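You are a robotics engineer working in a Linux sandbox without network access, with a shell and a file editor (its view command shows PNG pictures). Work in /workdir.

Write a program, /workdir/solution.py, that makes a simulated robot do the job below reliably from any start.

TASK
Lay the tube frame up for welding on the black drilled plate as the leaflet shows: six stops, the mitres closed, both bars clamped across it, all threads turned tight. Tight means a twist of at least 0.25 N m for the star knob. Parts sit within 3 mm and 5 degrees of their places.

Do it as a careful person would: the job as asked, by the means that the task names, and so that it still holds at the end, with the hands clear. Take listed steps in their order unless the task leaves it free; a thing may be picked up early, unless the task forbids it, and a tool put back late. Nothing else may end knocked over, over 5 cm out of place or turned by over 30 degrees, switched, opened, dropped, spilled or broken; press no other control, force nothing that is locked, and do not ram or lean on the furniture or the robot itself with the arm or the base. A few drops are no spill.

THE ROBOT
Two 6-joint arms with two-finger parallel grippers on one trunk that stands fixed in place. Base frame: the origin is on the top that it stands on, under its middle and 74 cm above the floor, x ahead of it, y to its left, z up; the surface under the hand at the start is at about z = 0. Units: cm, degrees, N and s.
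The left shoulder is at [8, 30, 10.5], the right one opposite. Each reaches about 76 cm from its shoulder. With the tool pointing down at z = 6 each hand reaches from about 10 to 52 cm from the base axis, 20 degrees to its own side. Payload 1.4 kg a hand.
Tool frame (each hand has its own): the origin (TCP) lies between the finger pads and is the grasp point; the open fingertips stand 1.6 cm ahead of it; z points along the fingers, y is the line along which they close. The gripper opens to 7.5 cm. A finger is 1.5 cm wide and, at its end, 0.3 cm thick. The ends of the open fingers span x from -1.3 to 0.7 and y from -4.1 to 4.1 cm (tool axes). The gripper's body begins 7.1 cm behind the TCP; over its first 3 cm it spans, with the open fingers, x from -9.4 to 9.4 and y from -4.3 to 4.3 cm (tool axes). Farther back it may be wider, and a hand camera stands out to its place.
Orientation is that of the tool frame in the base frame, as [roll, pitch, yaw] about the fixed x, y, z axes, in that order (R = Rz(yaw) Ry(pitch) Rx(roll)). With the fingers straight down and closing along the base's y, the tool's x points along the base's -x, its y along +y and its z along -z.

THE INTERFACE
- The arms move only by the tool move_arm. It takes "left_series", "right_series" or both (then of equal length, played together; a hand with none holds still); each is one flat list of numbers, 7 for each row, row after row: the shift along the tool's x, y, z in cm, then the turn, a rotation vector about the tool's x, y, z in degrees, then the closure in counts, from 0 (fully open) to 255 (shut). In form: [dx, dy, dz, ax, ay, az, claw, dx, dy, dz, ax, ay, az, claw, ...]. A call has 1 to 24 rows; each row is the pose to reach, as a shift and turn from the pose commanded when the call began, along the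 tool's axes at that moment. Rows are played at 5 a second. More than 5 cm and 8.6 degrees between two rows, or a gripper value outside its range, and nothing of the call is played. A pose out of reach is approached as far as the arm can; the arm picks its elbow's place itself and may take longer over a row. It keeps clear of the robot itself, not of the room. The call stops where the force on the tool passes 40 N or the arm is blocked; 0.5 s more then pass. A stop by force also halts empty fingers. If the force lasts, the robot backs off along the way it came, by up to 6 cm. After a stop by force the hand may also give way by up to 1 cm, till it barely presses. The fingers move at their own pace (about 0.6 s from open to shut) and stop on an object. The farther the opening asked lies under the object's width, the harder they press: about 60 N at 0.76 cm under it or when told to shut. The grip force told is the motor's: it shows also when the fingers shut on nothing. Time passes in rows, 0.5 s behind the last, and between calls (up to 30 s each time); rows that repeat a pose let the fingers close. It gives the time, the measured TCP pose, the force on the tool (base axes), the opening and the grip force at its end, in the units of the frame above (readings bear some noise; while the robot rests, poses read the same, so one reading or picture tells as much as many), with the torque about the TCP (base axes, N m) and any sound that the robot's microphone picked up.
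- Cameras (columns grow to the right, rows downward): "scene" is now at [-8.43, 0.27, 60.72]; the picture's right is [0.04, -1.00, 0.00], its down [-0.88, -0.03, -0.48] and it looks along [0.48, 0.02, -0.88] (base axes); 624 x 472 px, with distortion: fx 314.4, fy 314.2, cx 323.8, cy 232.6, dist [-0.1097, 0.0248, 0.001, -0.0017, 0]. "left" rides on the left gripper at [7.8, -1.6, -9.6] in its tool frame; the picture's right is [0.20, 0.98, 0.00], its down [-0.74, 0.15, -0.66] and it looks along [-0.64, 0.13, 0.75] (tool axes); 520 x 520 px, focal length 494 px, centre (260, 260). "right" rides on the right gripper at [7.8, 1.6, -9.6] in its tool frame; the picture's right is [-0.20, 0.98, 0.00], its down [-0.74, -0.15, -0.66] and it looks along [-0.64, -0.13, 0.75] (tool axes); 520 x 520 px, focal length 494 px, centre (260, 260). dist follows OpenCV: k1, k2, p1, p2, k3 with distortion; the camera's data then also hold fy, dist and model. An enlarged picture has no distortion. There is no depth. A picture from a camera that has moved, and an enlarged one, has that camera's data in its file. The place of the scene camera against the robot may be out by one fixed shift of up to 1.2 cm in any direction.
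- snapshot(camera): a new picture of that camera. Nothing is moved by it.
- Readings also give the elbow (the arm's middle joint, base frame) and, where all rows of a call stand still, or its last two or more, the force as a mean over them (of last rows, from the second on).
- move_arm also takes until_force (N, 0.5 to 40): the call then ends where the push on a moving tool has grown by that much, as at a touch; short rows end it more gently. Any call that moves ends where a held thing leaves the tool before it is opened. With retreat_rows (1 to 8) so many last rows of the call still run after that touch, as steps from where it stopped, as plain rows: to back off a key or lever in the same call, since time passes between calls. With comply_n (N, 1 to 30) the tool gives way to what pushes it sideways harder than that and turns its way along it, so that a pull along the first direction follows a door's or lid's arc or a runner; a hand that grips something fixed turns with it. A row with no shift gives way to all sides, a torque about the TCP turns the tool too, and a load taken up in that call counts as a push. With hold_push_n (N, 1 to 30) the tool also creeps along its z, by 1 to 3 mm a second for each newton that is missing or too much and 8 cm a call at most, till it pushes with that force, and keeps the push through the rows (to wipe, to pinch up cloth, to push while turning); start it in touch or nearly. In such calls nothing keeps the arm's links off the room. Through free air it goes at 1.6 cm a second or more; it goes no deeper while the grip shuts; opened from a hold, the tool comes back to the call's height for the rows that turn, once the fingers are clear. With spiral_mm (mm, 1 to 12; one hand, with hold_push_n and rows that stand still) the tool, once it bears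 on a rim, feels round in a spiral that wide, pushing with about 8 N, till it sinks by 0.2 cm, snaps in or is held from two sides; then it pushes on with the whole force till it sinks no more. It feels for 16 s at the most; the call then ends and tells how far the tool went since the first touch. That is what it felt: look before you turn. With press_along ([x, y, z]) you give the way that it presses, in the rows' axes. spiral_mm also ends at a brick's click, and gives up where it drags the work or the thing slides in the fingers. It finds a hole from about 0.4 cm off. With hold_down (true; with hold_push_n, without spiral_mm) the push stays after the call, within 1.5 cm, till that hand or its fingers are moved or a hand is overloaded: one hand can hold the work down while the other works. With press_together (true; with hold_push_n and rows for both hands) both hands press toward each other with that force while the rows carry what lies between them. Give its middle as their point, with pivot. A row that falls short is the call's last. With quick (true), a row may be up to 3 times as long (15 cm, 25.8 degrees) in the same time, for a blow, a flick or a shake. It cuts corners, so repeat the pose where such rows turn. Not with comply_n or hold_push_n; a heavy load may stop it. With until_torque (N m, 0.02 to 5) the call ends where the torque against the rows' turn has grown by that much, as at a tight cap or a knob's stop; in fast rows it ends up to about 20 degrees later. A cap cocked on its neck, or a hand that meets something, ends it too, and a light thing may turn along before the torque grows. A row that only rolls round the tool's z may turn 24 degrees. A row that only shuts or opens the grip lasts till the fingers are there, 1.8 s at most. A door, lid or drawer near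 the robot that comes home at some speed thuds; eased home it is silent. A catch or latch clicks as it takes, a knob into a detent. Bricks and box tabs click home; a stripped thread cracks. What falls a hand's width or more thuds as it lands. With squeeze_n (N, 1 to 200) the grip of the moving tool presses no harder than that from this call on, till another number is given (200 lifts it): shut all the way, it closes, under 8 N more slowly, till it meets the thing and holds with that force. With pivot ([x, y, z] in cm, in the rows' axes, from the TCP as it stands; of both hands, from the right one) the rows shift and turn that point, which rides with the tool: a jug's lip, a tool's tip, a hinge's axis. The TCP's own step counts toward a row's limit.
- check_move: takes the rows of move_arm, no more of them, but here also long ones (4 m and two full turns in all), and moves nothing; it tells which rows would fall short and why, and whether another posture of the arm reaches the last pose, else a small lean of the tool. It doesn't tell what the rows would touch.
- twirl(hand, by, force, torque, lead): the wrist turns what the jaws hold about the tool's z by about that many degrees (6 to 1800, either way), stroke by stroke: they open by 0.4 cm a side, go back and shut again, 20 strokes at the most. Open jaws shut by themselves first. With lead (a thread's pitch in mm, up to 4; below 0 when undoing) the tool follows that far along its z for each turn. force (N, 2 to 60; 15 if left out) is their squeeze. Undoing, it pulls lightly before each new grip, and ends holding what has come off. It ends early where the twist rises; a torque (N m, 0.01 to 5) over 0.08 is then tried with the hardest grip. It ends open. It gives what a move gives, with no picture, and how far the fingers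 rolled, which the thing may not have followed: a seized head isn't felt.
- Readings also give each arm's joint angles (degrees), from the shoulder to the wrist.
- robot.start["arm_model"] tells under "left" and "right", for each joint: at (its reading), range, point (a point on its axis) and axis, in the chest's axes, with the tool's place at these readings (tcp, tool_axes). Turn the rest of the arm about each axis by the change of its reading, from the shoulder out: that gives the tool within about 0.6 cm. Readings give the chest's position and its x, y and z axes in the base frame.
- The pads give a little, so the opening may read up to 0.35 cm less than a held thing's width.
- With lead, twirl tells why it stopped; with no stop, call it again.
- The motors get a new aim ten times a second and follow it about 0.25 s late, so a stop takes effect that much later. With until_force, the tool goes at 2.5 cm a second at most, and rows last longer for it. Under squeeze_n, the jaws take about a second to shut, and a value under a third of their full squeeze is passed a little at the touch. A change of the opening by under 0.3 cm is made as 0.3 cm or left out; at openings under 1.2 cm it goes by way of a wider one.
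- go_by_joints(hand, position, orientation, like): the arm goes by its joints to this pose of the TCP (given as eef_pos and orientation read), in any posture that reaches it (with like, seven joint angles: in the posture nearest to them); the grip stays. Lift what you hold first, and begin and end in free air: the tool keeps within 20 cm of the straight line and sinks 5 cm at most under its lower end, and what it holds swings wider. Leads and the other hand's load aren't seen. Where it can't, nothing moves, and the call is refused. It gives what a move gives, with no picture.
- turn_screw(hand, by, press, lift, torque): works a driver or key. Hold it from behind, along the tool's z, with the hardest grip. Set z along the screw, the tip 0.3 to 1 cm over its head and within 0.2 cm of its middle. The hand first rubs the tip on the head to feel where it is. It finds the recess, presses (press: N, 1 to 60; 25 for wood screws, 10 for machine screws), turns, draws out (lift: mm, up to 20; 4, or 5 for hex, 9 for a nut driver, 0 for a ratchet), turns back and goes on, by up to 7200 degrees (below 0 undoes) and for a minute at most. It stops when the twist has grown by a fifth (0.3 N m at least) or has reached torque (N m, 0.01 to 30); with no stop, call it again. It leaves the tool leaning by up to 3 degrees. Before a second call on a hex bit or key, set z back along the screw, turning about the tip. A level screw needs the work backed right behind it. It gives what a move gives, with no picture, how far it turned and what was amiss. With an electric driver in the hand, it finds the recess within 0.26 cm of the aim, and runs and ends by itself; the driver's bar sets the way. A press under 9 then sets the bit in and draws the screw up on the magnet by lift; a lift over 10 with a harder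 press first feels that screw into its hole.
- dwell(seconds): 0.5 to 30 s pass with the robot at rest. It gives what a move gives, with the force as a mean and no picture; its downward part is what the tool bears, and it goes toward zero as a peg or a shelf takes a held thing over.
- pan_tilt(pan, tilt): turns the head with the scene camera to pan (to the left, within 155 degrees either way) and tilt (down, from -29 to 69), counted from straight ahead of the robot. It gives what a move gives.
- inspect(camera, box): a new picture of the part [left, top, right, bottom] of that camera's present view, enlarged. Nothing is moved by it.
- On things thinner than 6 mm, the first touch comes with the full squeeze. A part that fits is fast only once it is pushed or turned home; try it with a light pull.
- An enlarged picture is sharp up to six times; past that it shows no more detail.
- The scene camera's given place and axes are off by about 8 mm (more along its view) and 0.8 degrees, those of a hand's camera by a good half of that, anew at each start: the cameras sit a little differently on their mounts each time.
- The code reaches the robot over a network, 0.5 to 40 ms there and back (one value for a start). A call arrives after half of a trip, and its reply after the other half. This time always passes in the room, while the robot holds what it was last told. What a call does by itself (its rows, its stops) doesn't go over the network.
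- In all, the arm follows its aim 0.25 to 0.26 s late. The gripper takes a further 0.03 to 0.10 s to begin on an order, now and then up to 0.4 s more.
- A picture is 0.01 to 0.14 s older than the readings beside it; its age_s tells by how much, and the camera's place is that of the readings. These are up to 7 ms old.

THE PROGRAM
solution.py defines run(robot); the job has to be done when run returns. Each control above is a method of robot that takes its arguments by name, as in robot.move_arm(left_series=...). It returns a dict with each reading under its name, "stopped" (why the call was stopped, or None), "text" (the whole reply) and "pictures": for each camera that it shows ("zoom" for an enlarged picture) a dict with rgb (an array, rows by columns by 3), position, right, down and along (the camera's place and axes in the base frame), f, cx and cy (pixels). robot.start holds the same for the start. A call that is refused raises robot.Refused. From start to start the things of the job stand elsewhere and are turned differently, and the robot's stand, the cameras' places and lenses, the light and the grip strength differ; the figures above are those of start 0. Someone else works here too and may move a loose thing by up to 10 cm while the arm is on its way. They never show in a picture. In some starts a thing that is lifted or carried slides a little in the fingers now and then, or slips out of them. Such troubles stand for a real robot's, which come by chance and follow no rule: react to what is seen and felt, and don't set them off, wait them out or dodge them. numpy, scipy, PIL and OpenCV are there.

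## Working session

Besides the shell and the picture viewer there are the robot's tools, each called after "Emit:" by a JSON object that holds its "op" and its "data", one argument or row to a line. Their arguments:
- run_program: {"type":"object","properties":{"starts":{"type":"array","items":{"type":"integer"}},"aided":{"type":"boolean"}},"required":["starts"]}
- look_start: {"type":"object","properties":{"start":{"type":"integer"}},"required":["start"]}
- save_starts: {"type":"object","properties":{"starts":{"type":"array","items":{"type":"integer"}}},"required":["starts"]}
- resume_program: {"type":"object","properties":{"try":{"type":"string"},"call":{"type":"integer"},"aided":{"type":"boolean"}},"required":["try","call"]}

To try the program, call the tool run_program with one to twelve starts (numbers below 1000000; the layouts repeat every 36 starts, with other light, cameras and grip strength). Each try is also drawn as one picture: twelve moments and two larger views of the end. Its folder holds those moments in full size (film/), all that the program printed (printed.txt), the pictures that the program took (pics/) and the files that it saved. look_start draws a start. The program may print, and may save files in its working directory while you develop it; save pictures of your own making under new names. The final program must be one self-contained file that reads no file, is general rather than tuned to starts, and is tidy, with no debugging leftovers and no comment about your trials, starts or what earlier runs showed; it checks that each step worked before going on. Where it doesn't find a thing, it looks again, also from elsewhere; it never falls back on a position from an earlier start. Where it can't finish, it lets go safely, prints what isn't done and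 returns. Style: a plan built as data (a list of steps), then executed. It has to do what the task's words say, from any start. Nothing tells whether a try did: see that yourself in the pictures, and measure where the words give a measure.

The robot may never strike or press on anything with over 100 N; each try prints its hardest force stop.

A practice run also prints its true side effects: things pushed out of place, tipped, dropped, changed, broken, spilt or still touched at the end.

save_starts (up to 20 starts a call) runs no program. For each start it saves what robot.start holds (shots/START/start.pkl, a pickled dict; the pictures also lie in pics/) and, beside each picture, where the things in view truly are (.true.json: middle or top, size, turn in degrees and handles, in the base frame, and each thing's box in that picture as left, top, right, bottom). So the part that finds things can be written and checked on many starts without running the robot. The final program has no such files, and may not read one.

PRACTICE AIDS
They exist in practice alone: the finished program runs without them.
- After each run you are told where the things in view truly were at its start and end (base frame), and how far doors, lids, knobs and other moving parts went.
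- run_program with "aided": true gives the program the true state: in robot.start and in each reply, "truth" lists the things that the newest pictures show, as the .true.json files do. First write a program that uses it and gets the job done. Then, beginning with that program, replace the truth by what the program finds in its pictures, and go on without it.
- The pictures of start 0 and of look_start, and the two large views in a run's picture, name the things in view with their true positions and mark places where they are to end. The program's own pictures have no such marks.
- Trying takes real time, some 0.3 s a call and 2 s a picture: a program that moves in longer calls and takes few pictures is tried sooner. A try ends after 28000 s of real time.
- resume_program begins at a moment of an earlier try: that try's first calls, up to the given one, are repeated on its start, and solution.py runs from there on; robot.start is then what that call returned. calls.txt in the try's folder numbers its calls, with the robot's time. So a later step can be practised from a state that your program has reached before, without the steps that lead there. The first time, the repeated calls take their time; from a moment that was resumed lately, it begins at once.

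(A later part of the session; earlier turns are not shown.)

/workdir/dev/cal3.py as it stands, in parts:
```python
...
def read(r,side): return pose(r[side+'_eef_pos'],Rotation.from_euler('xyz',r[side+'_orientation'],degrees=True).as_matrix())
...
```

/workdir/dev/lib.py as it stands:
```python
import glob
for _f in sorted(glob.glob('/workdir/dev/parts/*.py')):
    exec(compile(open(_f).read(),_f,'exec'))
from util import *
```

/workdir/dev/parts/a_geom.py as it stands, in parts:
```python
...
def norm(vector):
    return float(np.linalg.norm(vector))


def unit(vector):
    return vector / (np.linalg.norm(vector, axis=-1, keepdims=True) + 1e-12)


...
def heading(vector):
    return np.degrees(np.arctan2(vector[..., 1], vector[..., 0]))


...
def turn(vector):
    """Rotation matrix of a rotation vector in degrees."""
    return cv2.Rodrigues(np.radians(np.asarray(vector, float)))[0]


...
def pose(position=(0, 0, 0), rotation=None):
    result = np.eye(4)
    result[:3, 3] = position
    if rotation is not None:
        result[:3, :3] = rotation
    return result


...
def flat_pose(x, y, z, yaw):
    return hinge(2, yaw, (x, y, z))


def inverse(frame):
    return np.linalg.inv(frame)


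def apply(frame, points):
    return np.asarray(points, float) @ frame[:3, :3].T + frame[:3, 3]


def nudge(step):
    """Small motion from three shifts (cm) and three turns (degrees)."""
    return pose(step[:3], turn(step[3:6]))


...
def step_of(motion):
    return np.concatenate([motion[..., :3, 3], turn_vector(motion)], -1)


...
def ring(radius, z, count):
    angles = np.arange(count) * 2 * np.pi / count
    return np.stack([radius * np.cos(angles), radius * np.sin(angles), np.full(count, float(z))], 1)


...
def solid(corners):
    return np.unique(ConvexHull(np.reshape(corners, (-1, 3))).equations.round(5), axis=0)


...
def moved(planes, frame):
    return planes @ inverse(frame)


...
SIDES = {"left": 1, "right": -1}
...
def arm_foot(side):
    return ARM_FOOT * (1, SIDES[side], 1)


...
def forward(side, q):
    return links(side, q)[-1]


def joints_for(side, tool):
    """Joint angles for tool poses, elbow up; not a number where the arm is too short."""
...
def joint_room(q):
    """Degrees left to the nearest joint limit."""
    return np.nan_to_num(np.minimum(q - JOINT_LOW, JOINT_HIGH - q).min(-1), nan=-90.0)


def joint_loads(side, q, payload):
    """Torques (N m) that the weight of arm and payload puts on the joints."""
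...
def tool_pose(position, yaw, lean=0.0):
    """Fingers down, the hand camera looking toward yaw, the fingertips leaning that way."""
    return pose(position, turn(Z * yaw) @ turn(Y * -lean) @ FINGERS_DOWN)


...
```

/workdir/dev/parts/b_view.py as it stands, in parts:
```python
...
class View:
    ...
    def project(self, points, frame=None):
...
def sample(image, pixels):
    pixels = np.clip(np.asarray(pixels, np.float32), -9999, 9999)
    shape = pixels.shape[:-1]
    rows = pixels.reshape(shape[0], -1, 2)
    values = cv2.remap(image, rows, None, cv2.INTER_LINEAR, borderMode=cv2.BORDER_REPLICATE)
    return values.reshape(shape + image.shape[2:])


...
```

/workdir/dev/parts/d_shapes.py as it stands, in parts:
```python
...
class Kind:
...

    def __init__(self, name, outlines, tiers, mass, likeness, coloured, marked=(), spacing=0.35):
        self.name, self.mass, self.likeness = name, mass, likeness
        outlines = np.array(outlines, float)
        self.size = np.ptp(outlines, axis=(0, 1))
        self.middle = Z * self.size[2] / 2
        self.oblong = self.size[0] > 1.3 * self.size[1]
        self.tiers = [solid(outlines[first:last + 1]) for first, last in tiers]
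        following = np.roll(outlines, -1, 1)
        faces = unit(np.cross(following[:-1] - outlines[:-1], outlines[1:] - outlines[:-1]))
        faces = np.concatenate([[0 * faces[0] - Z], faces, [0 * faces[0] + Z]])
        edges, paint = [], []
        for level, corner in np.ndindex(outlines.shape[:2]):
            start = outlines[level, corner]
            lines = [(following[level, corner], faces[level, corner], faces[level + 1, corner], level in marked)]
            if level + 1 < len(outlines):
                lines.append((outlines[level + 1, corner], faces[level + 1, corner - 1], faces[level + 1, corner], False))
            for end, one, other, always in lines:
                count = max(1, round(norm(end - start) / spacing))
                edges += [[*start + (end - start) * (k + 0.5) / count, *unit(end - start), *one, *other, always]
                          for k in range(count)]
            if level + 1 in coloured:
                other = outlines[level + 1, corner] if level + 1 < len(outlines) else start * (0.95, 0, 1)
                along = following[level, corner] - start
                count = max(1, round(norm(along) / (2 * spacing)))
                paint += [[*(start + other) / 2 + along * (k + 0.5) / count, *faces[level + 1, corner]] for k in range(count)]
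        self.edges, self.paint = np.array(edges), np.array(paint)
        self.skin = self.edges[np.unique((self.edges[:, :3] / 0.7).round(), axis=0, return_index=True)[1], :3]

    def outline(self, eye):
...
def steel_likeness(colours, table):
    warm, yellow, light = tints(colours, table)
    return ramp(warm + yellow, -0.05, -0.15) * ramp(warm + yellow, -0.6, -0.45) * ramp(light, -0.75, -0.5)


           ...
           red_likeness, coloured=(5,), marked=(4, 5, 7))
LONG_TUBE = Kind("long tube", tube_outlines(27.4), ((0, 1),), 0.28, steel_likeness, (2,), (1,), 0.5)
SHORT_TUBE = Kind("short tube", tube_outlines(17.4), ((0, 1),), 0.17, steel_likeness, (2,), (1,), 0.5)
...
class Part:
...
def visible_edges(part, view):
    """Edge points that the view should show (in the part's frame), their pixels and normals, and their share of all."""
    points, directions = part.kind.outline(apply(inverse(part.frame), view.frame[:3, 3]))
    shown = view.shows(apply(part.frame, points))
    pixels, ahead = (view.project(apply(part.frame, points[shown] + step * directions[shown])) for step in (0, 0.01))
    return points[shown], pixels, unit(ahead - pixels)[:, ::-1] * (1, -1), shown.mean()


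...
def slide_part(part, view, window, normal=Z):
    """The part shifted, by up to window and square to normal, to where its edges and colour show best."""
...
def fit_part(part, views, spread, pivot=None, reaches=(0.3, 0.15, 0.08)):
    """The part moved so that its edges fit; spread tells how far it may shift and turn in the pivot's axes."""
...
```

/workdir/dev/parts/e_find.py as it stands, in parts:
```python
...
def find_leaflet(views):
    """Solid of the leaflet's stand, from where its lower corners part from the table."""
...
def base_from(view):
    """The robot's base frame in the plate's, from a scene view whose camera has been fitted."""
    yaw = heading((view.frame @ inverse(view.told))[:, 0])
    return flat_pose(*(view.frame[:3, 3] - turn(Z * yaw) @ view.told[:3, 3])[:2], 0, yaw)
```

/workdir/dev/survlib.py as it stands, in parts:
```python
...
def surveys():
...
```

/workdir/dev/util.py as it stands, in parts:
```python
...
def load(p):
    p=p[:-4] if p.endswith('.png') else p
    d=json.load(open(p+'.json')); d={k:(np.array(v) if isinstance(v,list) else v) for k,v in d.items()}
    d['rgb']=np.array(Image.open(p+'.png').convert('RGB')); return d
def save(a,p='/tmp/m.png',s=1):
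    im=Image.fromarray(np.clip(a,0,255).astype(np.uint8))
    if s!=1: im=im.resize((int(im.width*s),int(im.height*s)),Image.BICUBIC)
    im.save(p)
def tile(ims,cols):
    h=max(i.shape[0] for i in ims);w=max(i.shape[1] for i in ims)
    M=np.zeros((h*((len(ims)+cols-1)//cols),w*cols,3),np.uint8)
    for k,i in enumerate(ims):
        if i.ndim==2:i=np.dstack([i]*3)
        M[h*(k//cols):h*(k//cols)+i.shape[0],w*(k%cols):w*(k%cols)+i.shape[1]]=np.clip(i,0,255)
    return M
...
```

```bash
cd /workdir/dev; cat parts/e_find.py; cat survlib.py; cat /tmp/t1.py; cat exph.py
```

```text
# ---------------------------------------------------------------- finding things

ZONE_LOW, ZONE_HIGH = np.array([-42.0, -63.0]), np.array([40.0, 63.0])
LEAFLET_HALF = 21.1
LEAFLET_RISE = np.array([13.6, 0.0, 26.4])


def peaks_of(score, floor, apart, most):
    """Cells of the highest scores over floor, some way apart."""
    top = (score > floor) & (score >= cv2.dilate(score, np.ones((2 * apart + 1,) * 2, np.uint8)))
    cells = np.argwhere(top)
    return cells[np.argsort(-score[top])[:most]]


def on_plate(points, margin=0.0):
    return (np.abs(np.asarray(points)[..., :2]) < PLATE_HALF + margin).all(-1)


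def flat_guesses(kind, view, level):
    """Poses where a patch of the kind's size and colour lies at that level."""
    density = 2.5
    low, high = (ZONE_LOW, ZONE_HIGH) if level == 0 else (-PLATE_HALF - 8, PLATE_HALF + 8)
    grid = level_grid(low, high, level + kind.size[2], density)
    shown = view.shows(grid.reshape(-1, 3)).reshape(grid.shape[:2])
    colour = kind.likeness(sample(view.colour, view.project(grid)), view.table) * shown
    layers = np.dstack([colour, shown]).astype(np.float32)
    along, across = kind.size[0] / 2 - 0.4, kind.size[1] / 2 - 0.3
    cells = level_grid((-along - across - 2,) * 2, (along + across + 2,) * 2, 0, density)
    cells -= cells[len(cells) // 2, len(cells) // 2]
    best, turned = np.zeros(shown.shape, np.float32), np.zeros(shown.shape)
    for yaw in np.arange(0, 180, 3.0) if kind.oblong else [0.0]:
        local = np.abs(cells @ turn(Z * yaw))
        outside = np.maximum(local[..., 0] - along, local[..., 1] - across)
        inner, outer = (cv2.filter2D(layers, -1, (zone / zone.sum()).astype(np.float32))
                        for zone in (outside < 0, (outside > 0.7) & (outside < 1.6)))
        score = inner[..., 0] / np.maximum(inner[..., 1], 0.6) - 0.7 * (outer[..., 0] + 0.1) / (outer[..., 1] + 0.1)
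        turned[score > best] = yaw
        best = np.maximum(best, score)
    spins = (0, 17, 34) if kind is KNOB else (0, 180) if kind in (LONG_TUBE, SHORT_TUBE) else (0,)
    return [flat_pose(*grid[tuple(cell)][:2], level, turned[tuple(cell)] + spin)
            for cell in peaks_of(best, 0.2, 3, 12) if on_plate(grid[tuple(cell)]) == (level > 0) for spin in spins]


def red_spots(view):
    """Pixels of the red patches that could be a pin's ring."""
    red = cv2.GaussianBlur(red_likeness(view.colour, view.table).astype(np.float32), (0, 0), 1.0)
    _, _, stats, middles = cv2.connectedComponentsWithStats(cv2.dilate((red > 0.25).astype(np.uint8), np.ones((3, 3))))
    middles, areas = middles[1:], stats[1:, cv2.CC_STAT_AREA]
    points = view.on_level(middles, 4.5)
    scales = np.array([view.scale_at(point) for point in points])
    inside = ((points[:, :2] > ZONE_LOW) & (points[:, :2] < ZONE_HIGH)).all(1)
    return middles[inside & (areas > 0.12 * scales ** 2) & (areas < 7 * scales ** 2) & view.shows(points)]


def pin_at(pixel, view, views):
    """The pin, standing, leaning or lying, that best explains a red patch."""
    levels = [0.0] + [PLATE_TOP, PLATE_TOP - PIN_SHANK] * bool(on_plate(view.on_level(pixel, PLATE_TOP + 2), 2))

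    def attempt(level, tilt, toward):
        rotation = turn(Z * toward) @ turn(Y * tilt)
        foot = level + (1.2 if tilt == 90 else 0.7 * math.sin(math.radians(tilt)))
        band = view.on_level(pixel, foot + 4.5 * rotation[2, 2])
        part = slide_part(Part(PIN, pose(band - 4.5 * rotation[:, 2], rotation)), view, 1.5)
        swing = (0.1, 0.1, 0.1) if tilt == 0 else (0.1, 0.1, 12) if tilt == 90 else (12, 12, 0.1)
        return fit_part(part, views, (0.5, 0.5, 0.05, *swing), pose(part.middle) if tilt == 90 else None)

    best = max((attempt(level, 0, 0) for level in levels), key=lambda part: part.merit)
    if best.support < 0.75:
        others = [attempt(level, tilt, toward) for level in levels[:2] for tilt, count in ((20, 8), (45, 8), (90, 18))
                  for toward in np.arange(count) * 360 / count]
        best = max([best] + others, key=lambda part: part.merit - 0.07 * (part.tilt > 3))
    return best


def overlap(first, second):
    """Whether two parts would take up the same room."""
    core = apply(first.frame, first.kind.middle + np.outer(np.linspace(-0.3, 0.3, 7), first.kind.size * (1, 0, 0)))
    return distance_to(second.solids, core).min() < 0.3


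def find_parts(views, kinds, known=()):
    """Parts of these kinds that the views show besides the known ones, the surest first."""
    found = []
    for view in views:
        for kind in kinds:
            if kind is PIN:
                taken = [view.project(apply(part.frame, 4.5 * Z)) for part in [*known, *found] if part.kind is PIN]
                found += [pin_at(pixel, view, views) for pixel in red_spots(view)
                          if all(norm(pixel - other) > 1.5 * view.scale_at(view.on_level(pixel, 4.5)) for other in taken)]
                continue
            for frame in flat_guesses(kind, view, 0.0) + flat_guesses(kind, view, PLATE_TOP):
                if not any(overlap(Part(kind, frame), part) for part in known):
                    part = Part(kind, frame)
                    for window, reaches in ((1.6, (0.45, 0.3)), (2.4 * kind.oblong, (0.3, 0.15, 0.08))):
                        part = slide_part(part, view, window) if window else part
                        part = fit_part(part, views, (0.5, 0.5, 0.03, 0.1, 0.1, 12), reaches=reaches)
                    found.append(part)
    kept = []
    for part in sorted(found, key=lambda part: -part.merit):
        if part.merit > 0.42 and not any(overlap(part, other) or overlap(other, part) for other in [*known, *kept]):
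            kept.append(part)
    return kept


def find_leaflet(views):
    """Solid of the leaflet's stand, from where its lower corners part from the table."""
    rise = unit(LEAFLET_RISE)
    border = [(Y * y, -rise) for y in np.linspace(-20, 20, 15)]
    border += [(Y * sign * LEAFLET_HALF + rise * up, Y * sign) for sign in (-1, 1) for up in np.linspace(0.7, 9, 8)]
    inner, outer = (np.array([point + way * step for point, way in border]) for step in (-0.4, 0.4))
    places = level_grid((12, -16), (28, 16), 0, 2.5).reshape(-1, 1, 3)
    best = (-1.0, None)
    for yaw in np.arange(-24, 24.1, 1.5):
        score = 0
        for view in views:
            paper, beside = (steel_likeness(sample(view.colour, view.project(places + points @ turn(Z * -yaw))), view.table)
                             for points in (inner, outer))
            score = score + (paper * (1 - beside)).mean(1)
        if score.max() > best[0]:
            best = (score.max(), flat_pose(*places[score.argmax(), 0], yaw))
    stand = slab((-0.3, 19.5), (-LEAFLET_HALF - 0.3, LEAFLET_HALF + 0.3), (0, 27), (LEAFLET_RISE[0] - 0.3, 19.5))
    return moved(solid(stand), best[1]), best


def plate_solids():
    return [solid(slab((-12.5, 12.5), (-17.5, 17.5), (0, PLATE_TOP))), solid(slab((-1.6, 1.6), (-20, 20), (0, 1.0))),
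            *(moved(post(0.5, PLATE_TOP, STUD_TOP), pose((*stud, 0))) for stud in STUDS)]


def arm_solids(side, base, q, opening, hand_only=False):
    frames = [base @ frame for frame in links(side, q)]
    pieces = [(frames[-1], corners) for corners in hand_slabs(opening)]
    pieces = pieces[:4] if hand_only else pieces + list(zip(frames, LINK_SLABS))
    return [moved(solid(corners), frame) for frame, corners in pieces]


def base_from(view):
    """The robot's base frame in the plate's, from a scene view whose camera has been fitted."""
    yaw = heading((view.frame @ inverse(view.told))[:, 0])
    return flat_pose(*(view.frame[:3, 3] - turn(Z * yaw) @ view.told[:3, 3])[:2], 0, yaw)
from lib import *
def surveys():
    out={}
    for s,(b,f,vs,t,n) in pickle.load(open('/tmp/surv.pkl','rb')).items():
        views=[]
        for d in vs:
            r,dn,a,p=d['told'][:3].T
            v=View(dict(rgb=d['rgb'],f=d['focal'][0],cx=d['centre'][0]+.5,cy=d['centre'][1]+.5,right=r,down=dn,along=a,position=p)); v.frame=d['frame']; v.q=d['q']; views.append(v)
        yield s,b,f,views,t
import sys,time; sys.path.insert(0,'/workdir/dev')
from survlib import *
import lib
ims=[];bad=[]
K={'stop pin':PIN,'star knob':KNOB,'long mitred tube':LONG_TUBE,'short mitred tube':SHORT_TUBE,'orange clamp bar':BAR}
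for s,base,fix,views,truth in surveys():
    t0=time.time(); base=base_from(views[0]); print(inverse(base)[:2,3],heading(base[:,0]))
    lf,(sc,F)=find_leaflet(views)
    for v in views: v.screens=[lf]+plate_solids()+[x for side in SIDES for x in arm_solids(side,base,v.q[side],7.5)]
    b=find_parts(views,[BLOCK]); print(s,'block',[(p.frame[:2,3],heading(p.frame[:,0]).round(1),round(p.merit,2)) for p in b])

    for v in views: v.screens+=b[0].solids
    found=find_parts(views,list(KIT),b); print('time',time.time()-t0)
    T=[t for t in truth if t['name'] in K]; line=''
    for p in found:
        d=[norm(apply(base,t['centre'])-p.middle) if K[t['name']] is p.kind else 99 for t in T]
        ok=min(d+[99])<2.2
        if ok: t=T.pop(int(np.argmin(d)))
        line+=f"{p.kind.name[:7]}{'' if ok else ' FALSE'} {p.merit:.2f}"+(f" t{p.tilt:.0f}/{t['tilt']}" if ok and (p.tilt>2 or t['tilt']) else '')+', '
        if not ok or p.merit<0.62: bad.append(overlay(p,max(views,key=lambda v:visible_edges(p,v)[3]),300))
    for t in T: bad.append(overlay(Part(K[t["name"]],base@flat_pose(*t["centre"][:2],0,t["yaw"]+90*("bar" in t["name"]))),views[0],300))
    print(line,'MISSED',[(t['name'],t['centre']) for t in T])
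save(tile((ims+bad)[:30],6))

import pickle
def read(r,side): return pose(r[side+'_eef_pos'],Rotation.from_euler('xyz',r[side+'_orientation'],degrees=True).as_matrix())
class A:
    def __init__(s,robot,side): s.robot=robot;s.side=side;s.cmd=None;s.claw=0
    def jump(s,T):
        s.r=s.robot.go_by_joints(hand=s.side,position=T[:3,3].tolist(),orientation=Rotation.from_matrix(T[:3,:3]).as_euler('xyz',degrees=True).tolist()); s.cmd=T; return s.r
    def rows(s,Ts,**kw):
        out=[]
        for T in Ts:
            D=inverse(s.cmd)@T; out+=[*D[:3,3],*turn_vector(D),s.claw]
        s.r=s.robot.move_arm(**{s.side+'_series':[float(v) for v in out]},**kw); s.cmd=Ts[-1]; return s.r
    def go(s,T,step=3,**kw):
        d,a=gap(s.cmd,T); n=max(1,math.ceil(max(d/step,a/8)))
        return s.rows([between(s.cmd,T,(k+1)/n) for k in range(n)],**kw)
```

View /workdir/start0/pics/000_scene.png

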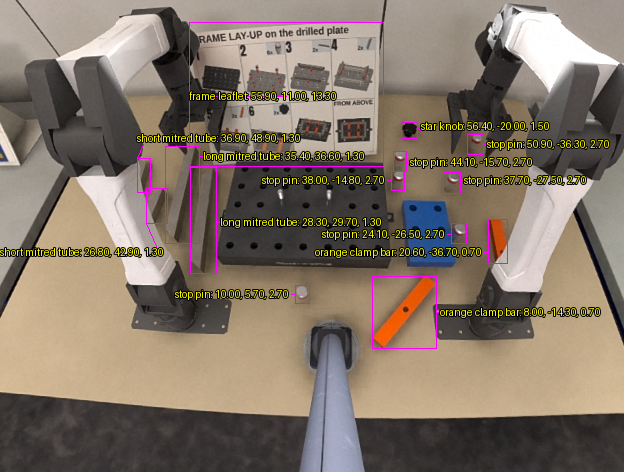

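```bash
cd /workdir; ls runs; ls pics | head; ls shots/0 shots/0/pics; python3 -c "
import json
for t in json.load(open('shots/0/pics/000_scene.true.json')) if isinstance(json.load(open('shots/0/pics/000_scene.true.json')),list) else json.load(open('shots/0/pics/000_scene.true.json')).items(): print(t)
" | cut -c1-260; cat dev/exp4.py
```

```text
001_start0
003_start0
004_start2
004_start8
005_start10
005_start15
005_start3
006_start2
007_start2
010_start13
011_start0
011_start14
011_start15
011_start17
011_start9
shots/0:
pics
start.pkl

shots/0/pics:
000_left.json
000_left.png
000_left.true.json
000_right.json
000_right.png
000_right.true.json
000_scene.json
000_scene.png
000_scene.true.json
('time_s', 0.0)
('things', [{'name': 'stop pin', 'centre': [38.0, -14.8, 2.7], 'size': [2.4, 2.4, 5.4], 'yaw': -18.0, 'tilt': 0, 'foot_top_z': [0.0, 5.4], 'box': [391, 171, 404, 190]}, {'name': 'stop pin', 'centre': [37.7, -27.5, 2.7], 'size': [2.4, 2.4, 5.4], 'yaw': 29.0, 't

def shoot(robot,last):
    r=robot.snapshot(camera='scene'); tiles=[]
    for top in (30,170,310):
        for left in (0,139,278,416):
            tiles.append(robot.inspect(camera='scene',box=[left,top,left+208,top+157])['pictures']['zoom'])
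    return dict(wide=r['pictures']['scene'],truth=r['truth'],tiles=tiles,read={s:read(last,s) for s in SIDES})
def run(robot):
    arms={s:A(robot,s) for s in SIDES}
    out=[shoot(robot,robot.start)]
    for s,a in arms.items():
        q0=joints_for(s,read(robot.start,s)); a.jump(read(robot.start,s))
        way=[q0,np.array([0,-20,105,60,0,0.]),np.array([140*SIDES[s],-20,105,60,0,0.]),np.array([140*SIDES[s],10,100,40,0,0.])]
        rows=[]
        for p,q in zip(way,way[1:]):
            n=math.ceil(max(np.abs(q-p).max(),abs(sum((q-p)[1:4])))/6); rows+=[forward(s,p+(q-p)*(k+1)/n) for k in range(n)]
        for k in range(0,len(rows),20): r=a.rows(rows[k:k+20])
    out.append(shoot(robot,r))
    pickle.dump(out,open('survey.pkl','wb'))
```

```bash
cd /workdir/dev; cat > /tmp/t2.py <<'E'
import sys; sys.path.insert(0,'/workdir/dev')
from survlib import *
import lib
K={'long mitred tube':LONG_TUBE,'short mitred tube':SHORT_TUBE,'orange clamp bar':BAR}
ims=[]
for s,base,fix,views,truth in surveys():
    if s==13: print([(t['name'],t['size']) for t in truth if t['name'] in K or 'knob' in t['name']])
    if s not in (0,14,15): continue
    base=base_from(views[0]); v=views[0]
    for t in truth:
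        if t['name'] in K and K[t['name']] is not SHORT_TUBE:
            best=None
            for sp in (0,90,180,270):
                p=Part(K[t['name']],base@flat_pose(*t['centre'][:2],0,t['yaw']+sp))
                p=slide_part(p,v,1.5); p=fit_part(p,[v],(0.5,0.5,0.03,0.1,0.1,12))
                if best is None or p.merit>best.merit: best=p
            for sg in (-1,1):
                c=v.project(apply(best.frame,(sg*(best.kind.size[0]/2-1),0,1))); z=8
                M=np.array([[z,0,130-z*c[0]],[0,z,130-z*c[1]]]); im=cv2.warpAffine(v.rgb,M,(260,260),flags=cv2.INTER_CUBIC).copy()
                im=cv2.warpAffine(v.rgb,np.array([[3.5,0,130-3.5*c[0]],[0,3.5,130-3.5*c[1]]]),(260,260),flags=cv2.INTER_CUBIC)
                _,px,n,_=visible_edges(best,v)
                for p in px*3.5+130-3.5*c: cv2.circle(im,(int(p[0]*16),int(p[1]*16)),14,(0,255,0),-1,cv2.LINE_AA,4)
                ims.append(im)
save(tile(ims,6))
E
python3 /tmp/t2.py
```

```text
[('long mitred tube', [27.4, 2.5, 2.5]), ('long mitred tube', [27.4, 2.5, 2.5]), ('short mitred tube', [17.4, 2.5, 2.5]), ('short mitred tube', [17.4, 2.5, 2.5]), ('orange clamp bar', [2.6, 16.8, 1.4]), ('orange clamp bar', [2.6, 16.8, 1.4]), ('star knob', [4.0, 4.0, 3.0]), ('star knob', [4.0, 4.0, 3.0])]
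```

View /tmp/m.png

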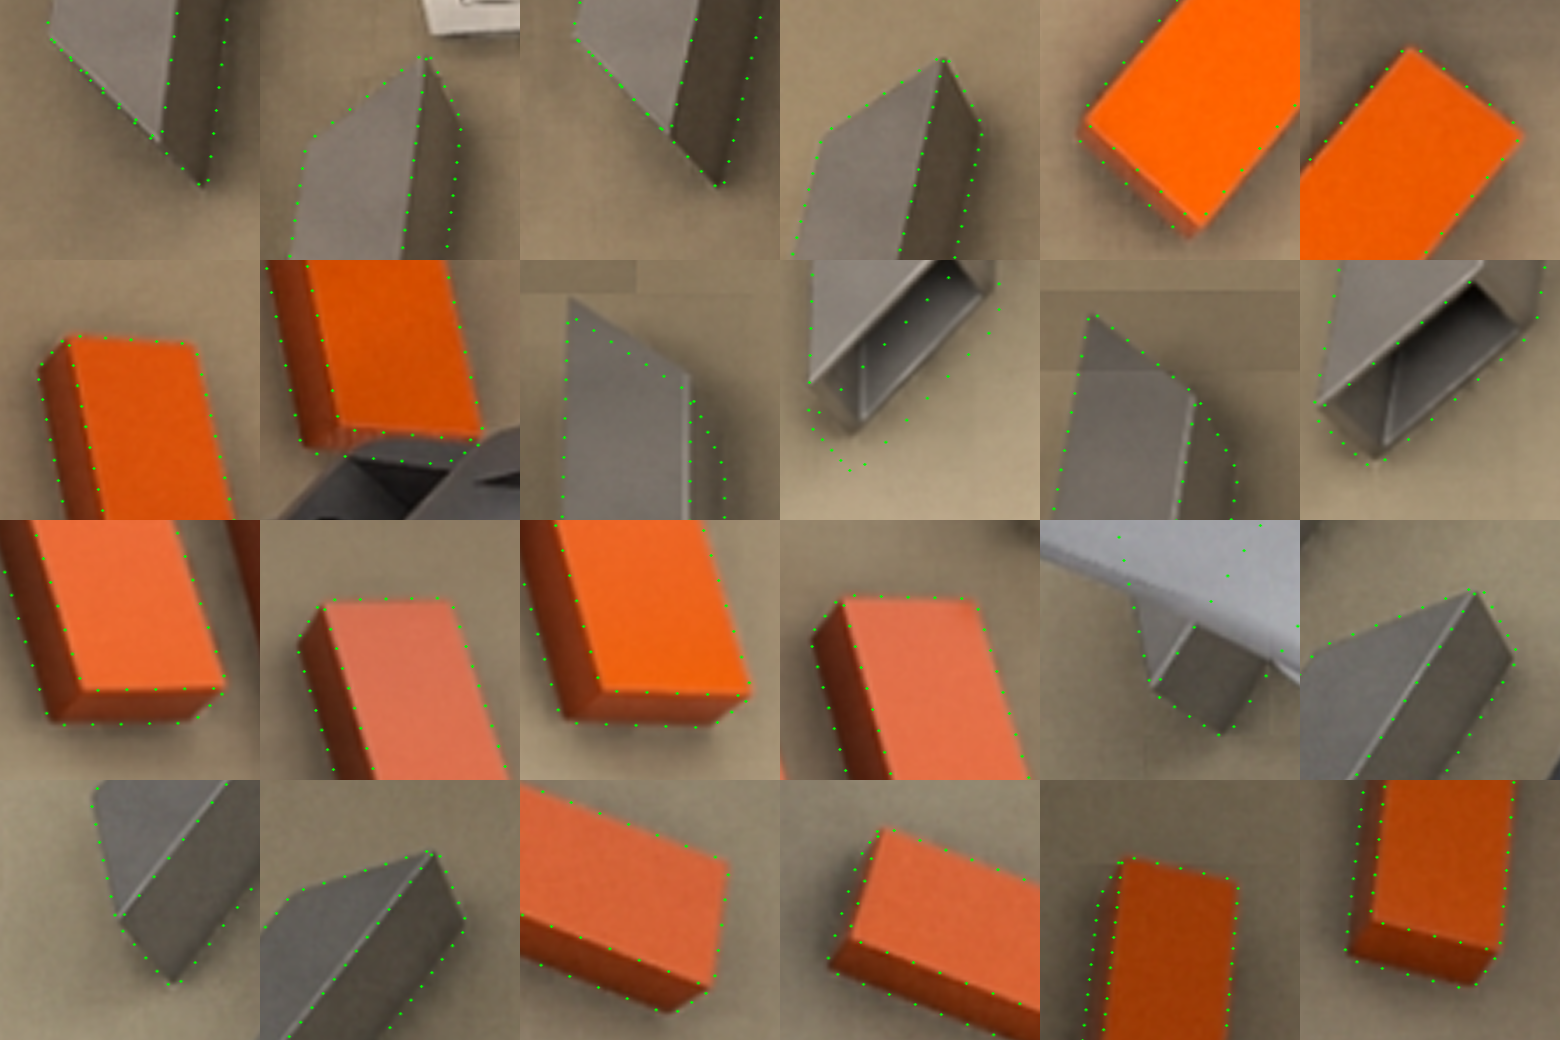

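```bash
cd /workdir/dev; cat cal6.py; sed -n 1,60p exp2.py | cut -c1-220; ls -la /tmp/*.pkl
```

```text
__name__='x'
exec(open('cal5.py').read())
for run,side,Pt,es in sets:
    def res(o):
        r=[]
        for e in es:
            q=e['q']+o[:6]+np.array([.14,.03,.02,.02,.03,.02])*np.tanh(e['lag']/.1)+np.array([0,.06,.18,.3,.5,0])*e['tau']
            Ta=nudge(np.r_[o[12:15],o[15:17],0])@forward(side,q); Tb=Pt@e['cam']@inverse(mount(side)@nudge(o[6:12]))
            r+=[*(Ta[:3,3]-Tb[:3,3])/0.03,*turn_vector(Ta[:3,:3]@Tb[:3,:3].T)/0.07]
        return np.array(r)
    for sp in (1e-3,1):
        o=least_squares(lambda o:np.r_[res(o),o/np.r_[[3]*6,[.4]*3,[.5]*3,[2,2,1],sp,sp]],np.zeros(17),method='lm').x
        r=res(o).reshape(-1,6)*np.r_[[.03]*3,[.07]*3]
        print(run,side,r.std(0).round(2),o.round(2))
        if (run,side,sp)==('005_start15','left',1e-3):
            for e,x in sorted(zip(es,r),key=lambda a:a[0]['q'][0]): print(e['q'].round(0),x.round(2))

def box_around(view,p,half):
    u=view.project(np.array(p,float)); s=view.scale_at(np.array(p,float))*half
    return [int(max(0,u[0]-s)),int(max(0,u[1]-s*0.75)),int(min(view.width,u[0]+s)),int(min(view.height,u[1]+s*0.75))]
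def run(robot):
    np.set_printoptions(precision=2,suppress=True,linewidth=160)
    rng=np.random.default_rng(2)
    sv=View(robot.start['pictures']['scene'])
    P,sc=rough_plate(sv)
    log=[];fing=[];scene=[]
    arms={s:A(robot,s) for s in SIDES}
    for s in SIDES: arms[s].jump(tool_pose((8,58*SIDES[s],20),90*SIDES[s],15))
    r=robot.inspect(camera='scene',box=box_around(sv,apply(P,(0,0,4)),21)); scene.append((r['pictures']['zoom'],r['truth']))
    truth=robot.snapshot(camera='scene'); scene.append((truth['pictures']['scene'],truth['truth']));truth=truth['truth']
    for t in truth:
        if t['name']!='frame leaflet':
            r=robot.inspect(camera='scene',box=box_around(sv,t['centre'],17 if 'tube' in t['name'] else 11)); scene.append((r['pictures']['zoom'],t))
    for side in ('right','left'):
        a=arms[side]; home=tool_pose((8,58*SIDES[side],20),90*SIDES[side],15)
        a.jump(tool_pose((22,12*SIDES[side],16),-70*SIDES[side],0))
        a.jump(tool_pose((10,2*SIDES[side],14),-100*SIDES[side],-5) if side=='xx' else tool_pose((25,50*SIDES[side],14),-20*SIDES[side],-5))
        for claw in (0,85,170,255,0):
            a.claw=claw; r=a.rows([a.cmd]*4); fing.append((side,r[side+'_opening'],read(r,side),robot.snapshot(camera=side)['pictures'][side]))
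        a.claw=255
        n=0;tries=0
        while n<26 and tries<30000:
            tries+=1
            p=apply(P,(rng.uniform(-20,5),rng.uniform(-22,22),rng.uniform(14,19)))
            pan=heading(p-arm_foot(side))
            T=tool_pose(p,pan+rng.uniform(-110,110),rng.uniform(-15,18)); T=T@pose(rotation=turn(X*rng.uniform(-18,18)))
            q=joints_for(side,T)
            if joint_room(q)<2 or norm((p-arm_foot(side))[:2])<20: continue
            cam=apply(T,(7.8,0,-9.6)); d=T[:3,:3]@np.array([-.45,0,.89]); l=apply(inverse(P),cam+d*(cam[2]-4.4)/-d[2])
            if abs(l[0])>7 or abs(l[1])>12: continue
            try: r=a.jump(T); r=a.go(T)
            except robot.Refused as e: print(e); continue
            pic=robot.snapshot(camera=side)['pictures'][side]
            log.append(dict(side=side,cmd=T,r={k:v for k,v in r.items() if k not in('pictures','truth')},pic=pic)); n+=1
        if side=='right':
            LAG=np.array([0.25,0.55,0.5,0.3,0.25,0.25])
            for name in ('plain','dither','dither2','dither3','ff'):
                errs=[];dq=[]; g=np.random.default_rng(5)
                T0=tool_pose((32,-12,14),40); a.jump(T0)
                for k in range(10):
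                    T=shifted(T0,g.uniform(-.5,.5,3)); q=joints_for(side,T)
                    if name=='plain': rows=[T]
                    if name=='dither': rows=[forward(side,q+LAG*f) for f in (2.5,-2.2,1.9,-1.6,1.3,-1.0,.7,-.4,0)]
                    if name=='dither2': rows=[forward(side,q+LAG*f) for f in (2.5,2.5,-2,-2,1.5,1.5,-1.2,-1.2,.9,.9,0)]
                    if name=='dither3': rows=[forward(side,q+LAG*f) for f in (-3,-3,-2,-1,0,.5,1,1,1,0)]
                    if name=='ff':
                        now=joints_for(side,read(a.r,side)); rows=[forward(side,q+LAG*np.clip((q-now)/0.1,-1,1))]*3+[T]
                    r=a.rows(rows); errs.append(read(r,side)[:3,3]-T[:3,3]); dq.append(joints_for(side,read(r,side))-q)
                print(name,'mean',np.mean(errs,0),'std',np.std(errs,0),'dq',np.mean(dq,0),np.std(dq,0))
        a.jump(home)
    pickle.dump(dict(P=P,log=log,fing=fing,scene=scene),open('calib.pkl','wb'))
-rw-r--r-- 1 agent agent    115994 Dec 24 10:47 /tmp/cal_004_start2.pkl
-rw-r--r-- 1 agent agent    116172 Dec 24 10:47 /tmp/cal_004_start8.pkl
-rw-r--r-- 1 agent agent    645563 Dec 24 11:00 /tmp/cal_all.pkl
-rw-r--r-- 1 agent agent      1850 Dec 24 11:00 /tmp/mounts.pkl
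-rw-r--r-- 1 agent agent 146751029 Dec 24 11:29 /tmp/surv.pkl
```

```bash
cd /workdir/dev; cat > /tmp/t3.py <<'E'
import sys; sys.path.insert(0,'/workdir/dev')
from lib import *
def mount(side):
    s=SIDES[side]; r=unit(np.array([.2025*s,.979,0])); a=unit(np.array([-.6435,.133*s,.754]))
    return pose((7.8,-1.6*s,-9.6),Rotation.from_matrix(np.array([r,np.cross(a,r),a]).T).as_matrix())
side='right'; rng=np.random.default_rng(0)
sp=np.r_[[1,1,1,.7,.9,1],[.01,.5,.7,2,1.5,2],[.3,.3,.7,.3,.3,.3],[.03,.06,.1,.15]]
def tool(o,q): return nudge(o[:6])@forward(side,q+o[6:12]+np.r_[0,o[18:22],0]*joint_loads(side,q,0))
def cam(o,q): return tool(o,q)@mount(side)@nudge(o[12:18])
def jac(f):
    f0=f(np.zeros(22)); return np.stack([step_of(inverse(f0)@f(1e-3*e))/1e-3 for e in np.eye(22)],1)
P=flat_pose(34,0,0,0)
def views(n):
    out=[]
    while len(out)<n:
        p=apply(P,(rng.uniform(-20,5),rng.uniform(-22,22),rng.uniform(14,19))); pan=heading(p-arm_foot(side))
        T=tool_pose(p,pan+rng.uniform(-100,100),rng.uniform(-15,25))@pose(rotation=turn(X*rng.uniform(-22,22))); q=joints_for(side,T)
        if joint_room(q)<2 or norm((p-arm_foot(side))[:2])<20: continue
        c=apply(T,(7.8,0,-9.6)); d=T[:3,:3]@np.array([-.45,0,.89]); l=apply(inverse(P),c+d*(c[2]-4.4)/-d[2])
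        if abs(l[0])<8 and abs(l[1])<13: out.append(q)
    return out
cand=views(150); J=[jac(lambda o:cam(o,q))/np.r_[[.04]*3,[.1]*3][:,None] for q in cand]
tests=[joints_for(side,tool_pose(p,heading(np.array(p)-arm_foot(side))+r)) for p,r in (((20,-60,3),0),((45,-35,3),60),((20,-10,3),-60))]
JT=[jac(lambda o:tool(o,q)) for q in tests]; JM=jac(lambda o:inverse(mount(side)@nudge(o[12:18])))
H=np.diag(sp**-2.)
for n in range(1,15):
    k=max(range(len(J)),key=lambda k:np.linalg.slogdet(H+J[k].T@J[k])[1]); H=H+J[k].T@J[k]; C=np.linalg.inv(H)
    print(n,cand[k].round(0),np.sqrt(np.diag(JM@C@JM.T)).round(2),[np.sqrt(np.diag(j@C@j.T))[:3].round(2) for j in JT])
E
python3 /tmp/t3.py
```

```text
1 [25. 11. 82. 81. 10. 75.] [0.45 0.31 0.49 0.3  0.29 0.3 ] [array([0.7 , 0.83, 0.63]), array([0.61, 0.42, 0.5 ]), array([0.37, 0.53, 0.44])]
2 [ 70.  19.  77.  68. -17. -86.] [0.13 0.15 0.35 0.12 0.18 0.29] [array([0.51, 0.75, 0.46]), array([0.45, 0.24, 0.38]), array([0.23, 0.21, 0.35])]
3 [ 21. -10. 107.  69.  12. -84.] [0.03 0.04 0.28 0.07 0.07 0.29] [array([0.17, 0.2 , 0.29]), array([0.15, 0.09, 0.26]), array([0.12, 0.15, 0.28])]
4 [ 58. -22. 116.  70. -13.  68.] [0.02 0.03 0.2  0.05 0.05 0.29] [array([0.15, 0.14, 0.22]), array([0.12, 0.08, 0.2 ]), array([0.11, 0.14, 0.2 ])]
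5 [58. 42. 43. 81. -2. 88.] [0.02 0.03 0.16 0.05 0.05 0.29] [array([0.1 , 0.13, 0.19]), array([0.11, 0.06, 0.17]), array([0.09, 0.12, 0.16])]
6 [ 14.  17.  85.  82.  23. -17.] [0.02 0.03 0.11 0.04 0.04 0.29] [array([0.09, 0.09, 0.13]), array([0.07, 0.05, 0.11]), array([0.06, 0.09, 0.11])]
7 [ 71. -13. 101.  83. -22. -89.] [0.02 0.03 0.1  0.04 0.04 0.29] [array([0.09, 0.08, 0.12]), array([0.06, 0.05, 0.1 ]), array([0.06, 0.09, 0.09])]
8 [ 74.  37.  55.  79. -15.  78.] [0.02 0.03 0.09 0.04 0.04 0.29] [array([0.08, 0.08, 0.11]), array([0.06, 0.05, 0.1 ]), array([0.05, 0.08, 0.09])]
9 [ 12.  -6. 103.  63.  19.  67.] [0.02 0.03 0.09 0.04 0.04 0.29] [array([0.07, 0.08, 0.09]), array([0.06, 0.05, 0.08]), array([0.05, 0.08, 0.09])]
10 [ 51.  43.  41.  80.   1. -38.] [0.01 0.03 0.08 0.03 0.03 0.29] [array([0.06, 0.08, 0.09]), array([0.06, 0.04, 0.08]), array([0.05, 0.07, 0.08])]
11 [ 14.  17.  85.  82.  23. -17.] [0.01 0.03 0.07 0.03 0.03 0.29] [array([0.06, 0.07, 0.08]), array([0.05, 0.04, 0.07]), array([0.04, 0.07, 0.07])]
12 [ 71. -13. 101.  83. -22. -89.] [0.01 0.03 0.07 0.03 0.03 0.29] [array([0.06, 0.06, 0.08]), array([0.05, 0.04, 0.07]), array([0.04, 0.06, 0.07])]
13 [ 36. -26. 119.  62.  14.  66.] [0.01 0.03 0.06 0.03 0.03 0.29] [array([0.05, 0.06, 0.07]), array([0.04, 0.04, 0.06]), array([0.04, 0.06, 0.06])]
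14 [ 74.  37.  55.  79. -15.  78.] [0.01 0.03 0.06 0.03 0.03 0.29] [array([0.05, 0.06, 0.07]), array([0.04, 0.04, 0.06]), array([0.04, 0.06, 0.06])]
```

```bash
cd /workdir/dev; python3 - <<'E'
import re
p='parts/d_shapes.py'; s=open(p).read()
s=s.replace("""                count = max(1, round(norm(end - start) / spacing))
                edges +=""","""                count = int(np.clip(round(norm(end - start) / 0.3), 1, 32))
                edges +=""")
s=s.replace("count = max(1, round(norm(along) / (2 * spacing)))","count = max(1, round(norm(along) / 0.8))")
s=s.replace("coloured, marked=(), spacing=0.35):","coloured, marked=()):")
s=s.replace(", (2,), (1,), 0.5)",", (2,), (1,))")
s=s.replace("""        self.skin = self.edges[np.unique((self.edges[:, :3] / 0.7).round(), axis=0, return_index=True)[1], :3]
""","""        self.skin = self.edges[np.unique((self.edges[:, :3] / 0.8).round(), axis=0, return_index=True)[1], :3]
""")
open(p,'w').write(s)
p='parts/e_find.py'; s=open(p).read()
s=s.replace("return moved(solid(stand), best[1]), best","return moved(solid(stand), best[1])")
s=s.replace("def find_leaflet(views):","def find_leaflet(view):")
s=s.replace("""        score = 0
        for view in views:
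            paper, beside = (steel_likeness(sample(view.colour, view.project(places + points @ turn(Z * -yaw))), view.table)
                             for points in (inner, outer))
            score = score + (paper * (1 - beside)).mean(1)
""","""        paper, beside = (steel_likeness(sample(view.colour, view.project(places + points @ turn(Z * -yaw))), view.table)
                         for points in (inner, outer))
        score = (paper * (1 - beside)).mean(1)
""")
open(p,'w').write(s)
E
cat > /tmp/t4.py <<'E'
import sys; sys.path.insert(0,'/workdir/dev')
from survlib import *
ims=[]
for s,base,fix,views,truth in surveys():
    if s in (0,13):
        v=views[0]; b=base_from(v); im=v.rgb.copy()
        for z,r,x in ((0,6,0),(7,3.5,0),(20,2.2,-3.5),(40,2.2,-8)):
            for p in v.project(apply(b,ring(r,z,40)+(x,0,0))): cv2.circle(im,(int(p[0]),int(p[1])),3,(0,255,0),-1)
        ims.append(cv2.resize(im,None,fx=0.4,fy=0.4,interpolation=cv2.INTER_AREA)); print(v.frame[:3,3],inverse(b)@v.frame[:,3])
save(tile(ims,2))
E
python3 /tmp/t4.py
```

```text
[-43.905  26.344  62.317] [-8.5   -2.98  62.317  1.   ]
[-37.919  -5.76   60.97 ] [-8.43  0.27 60.97  1.  ]
```

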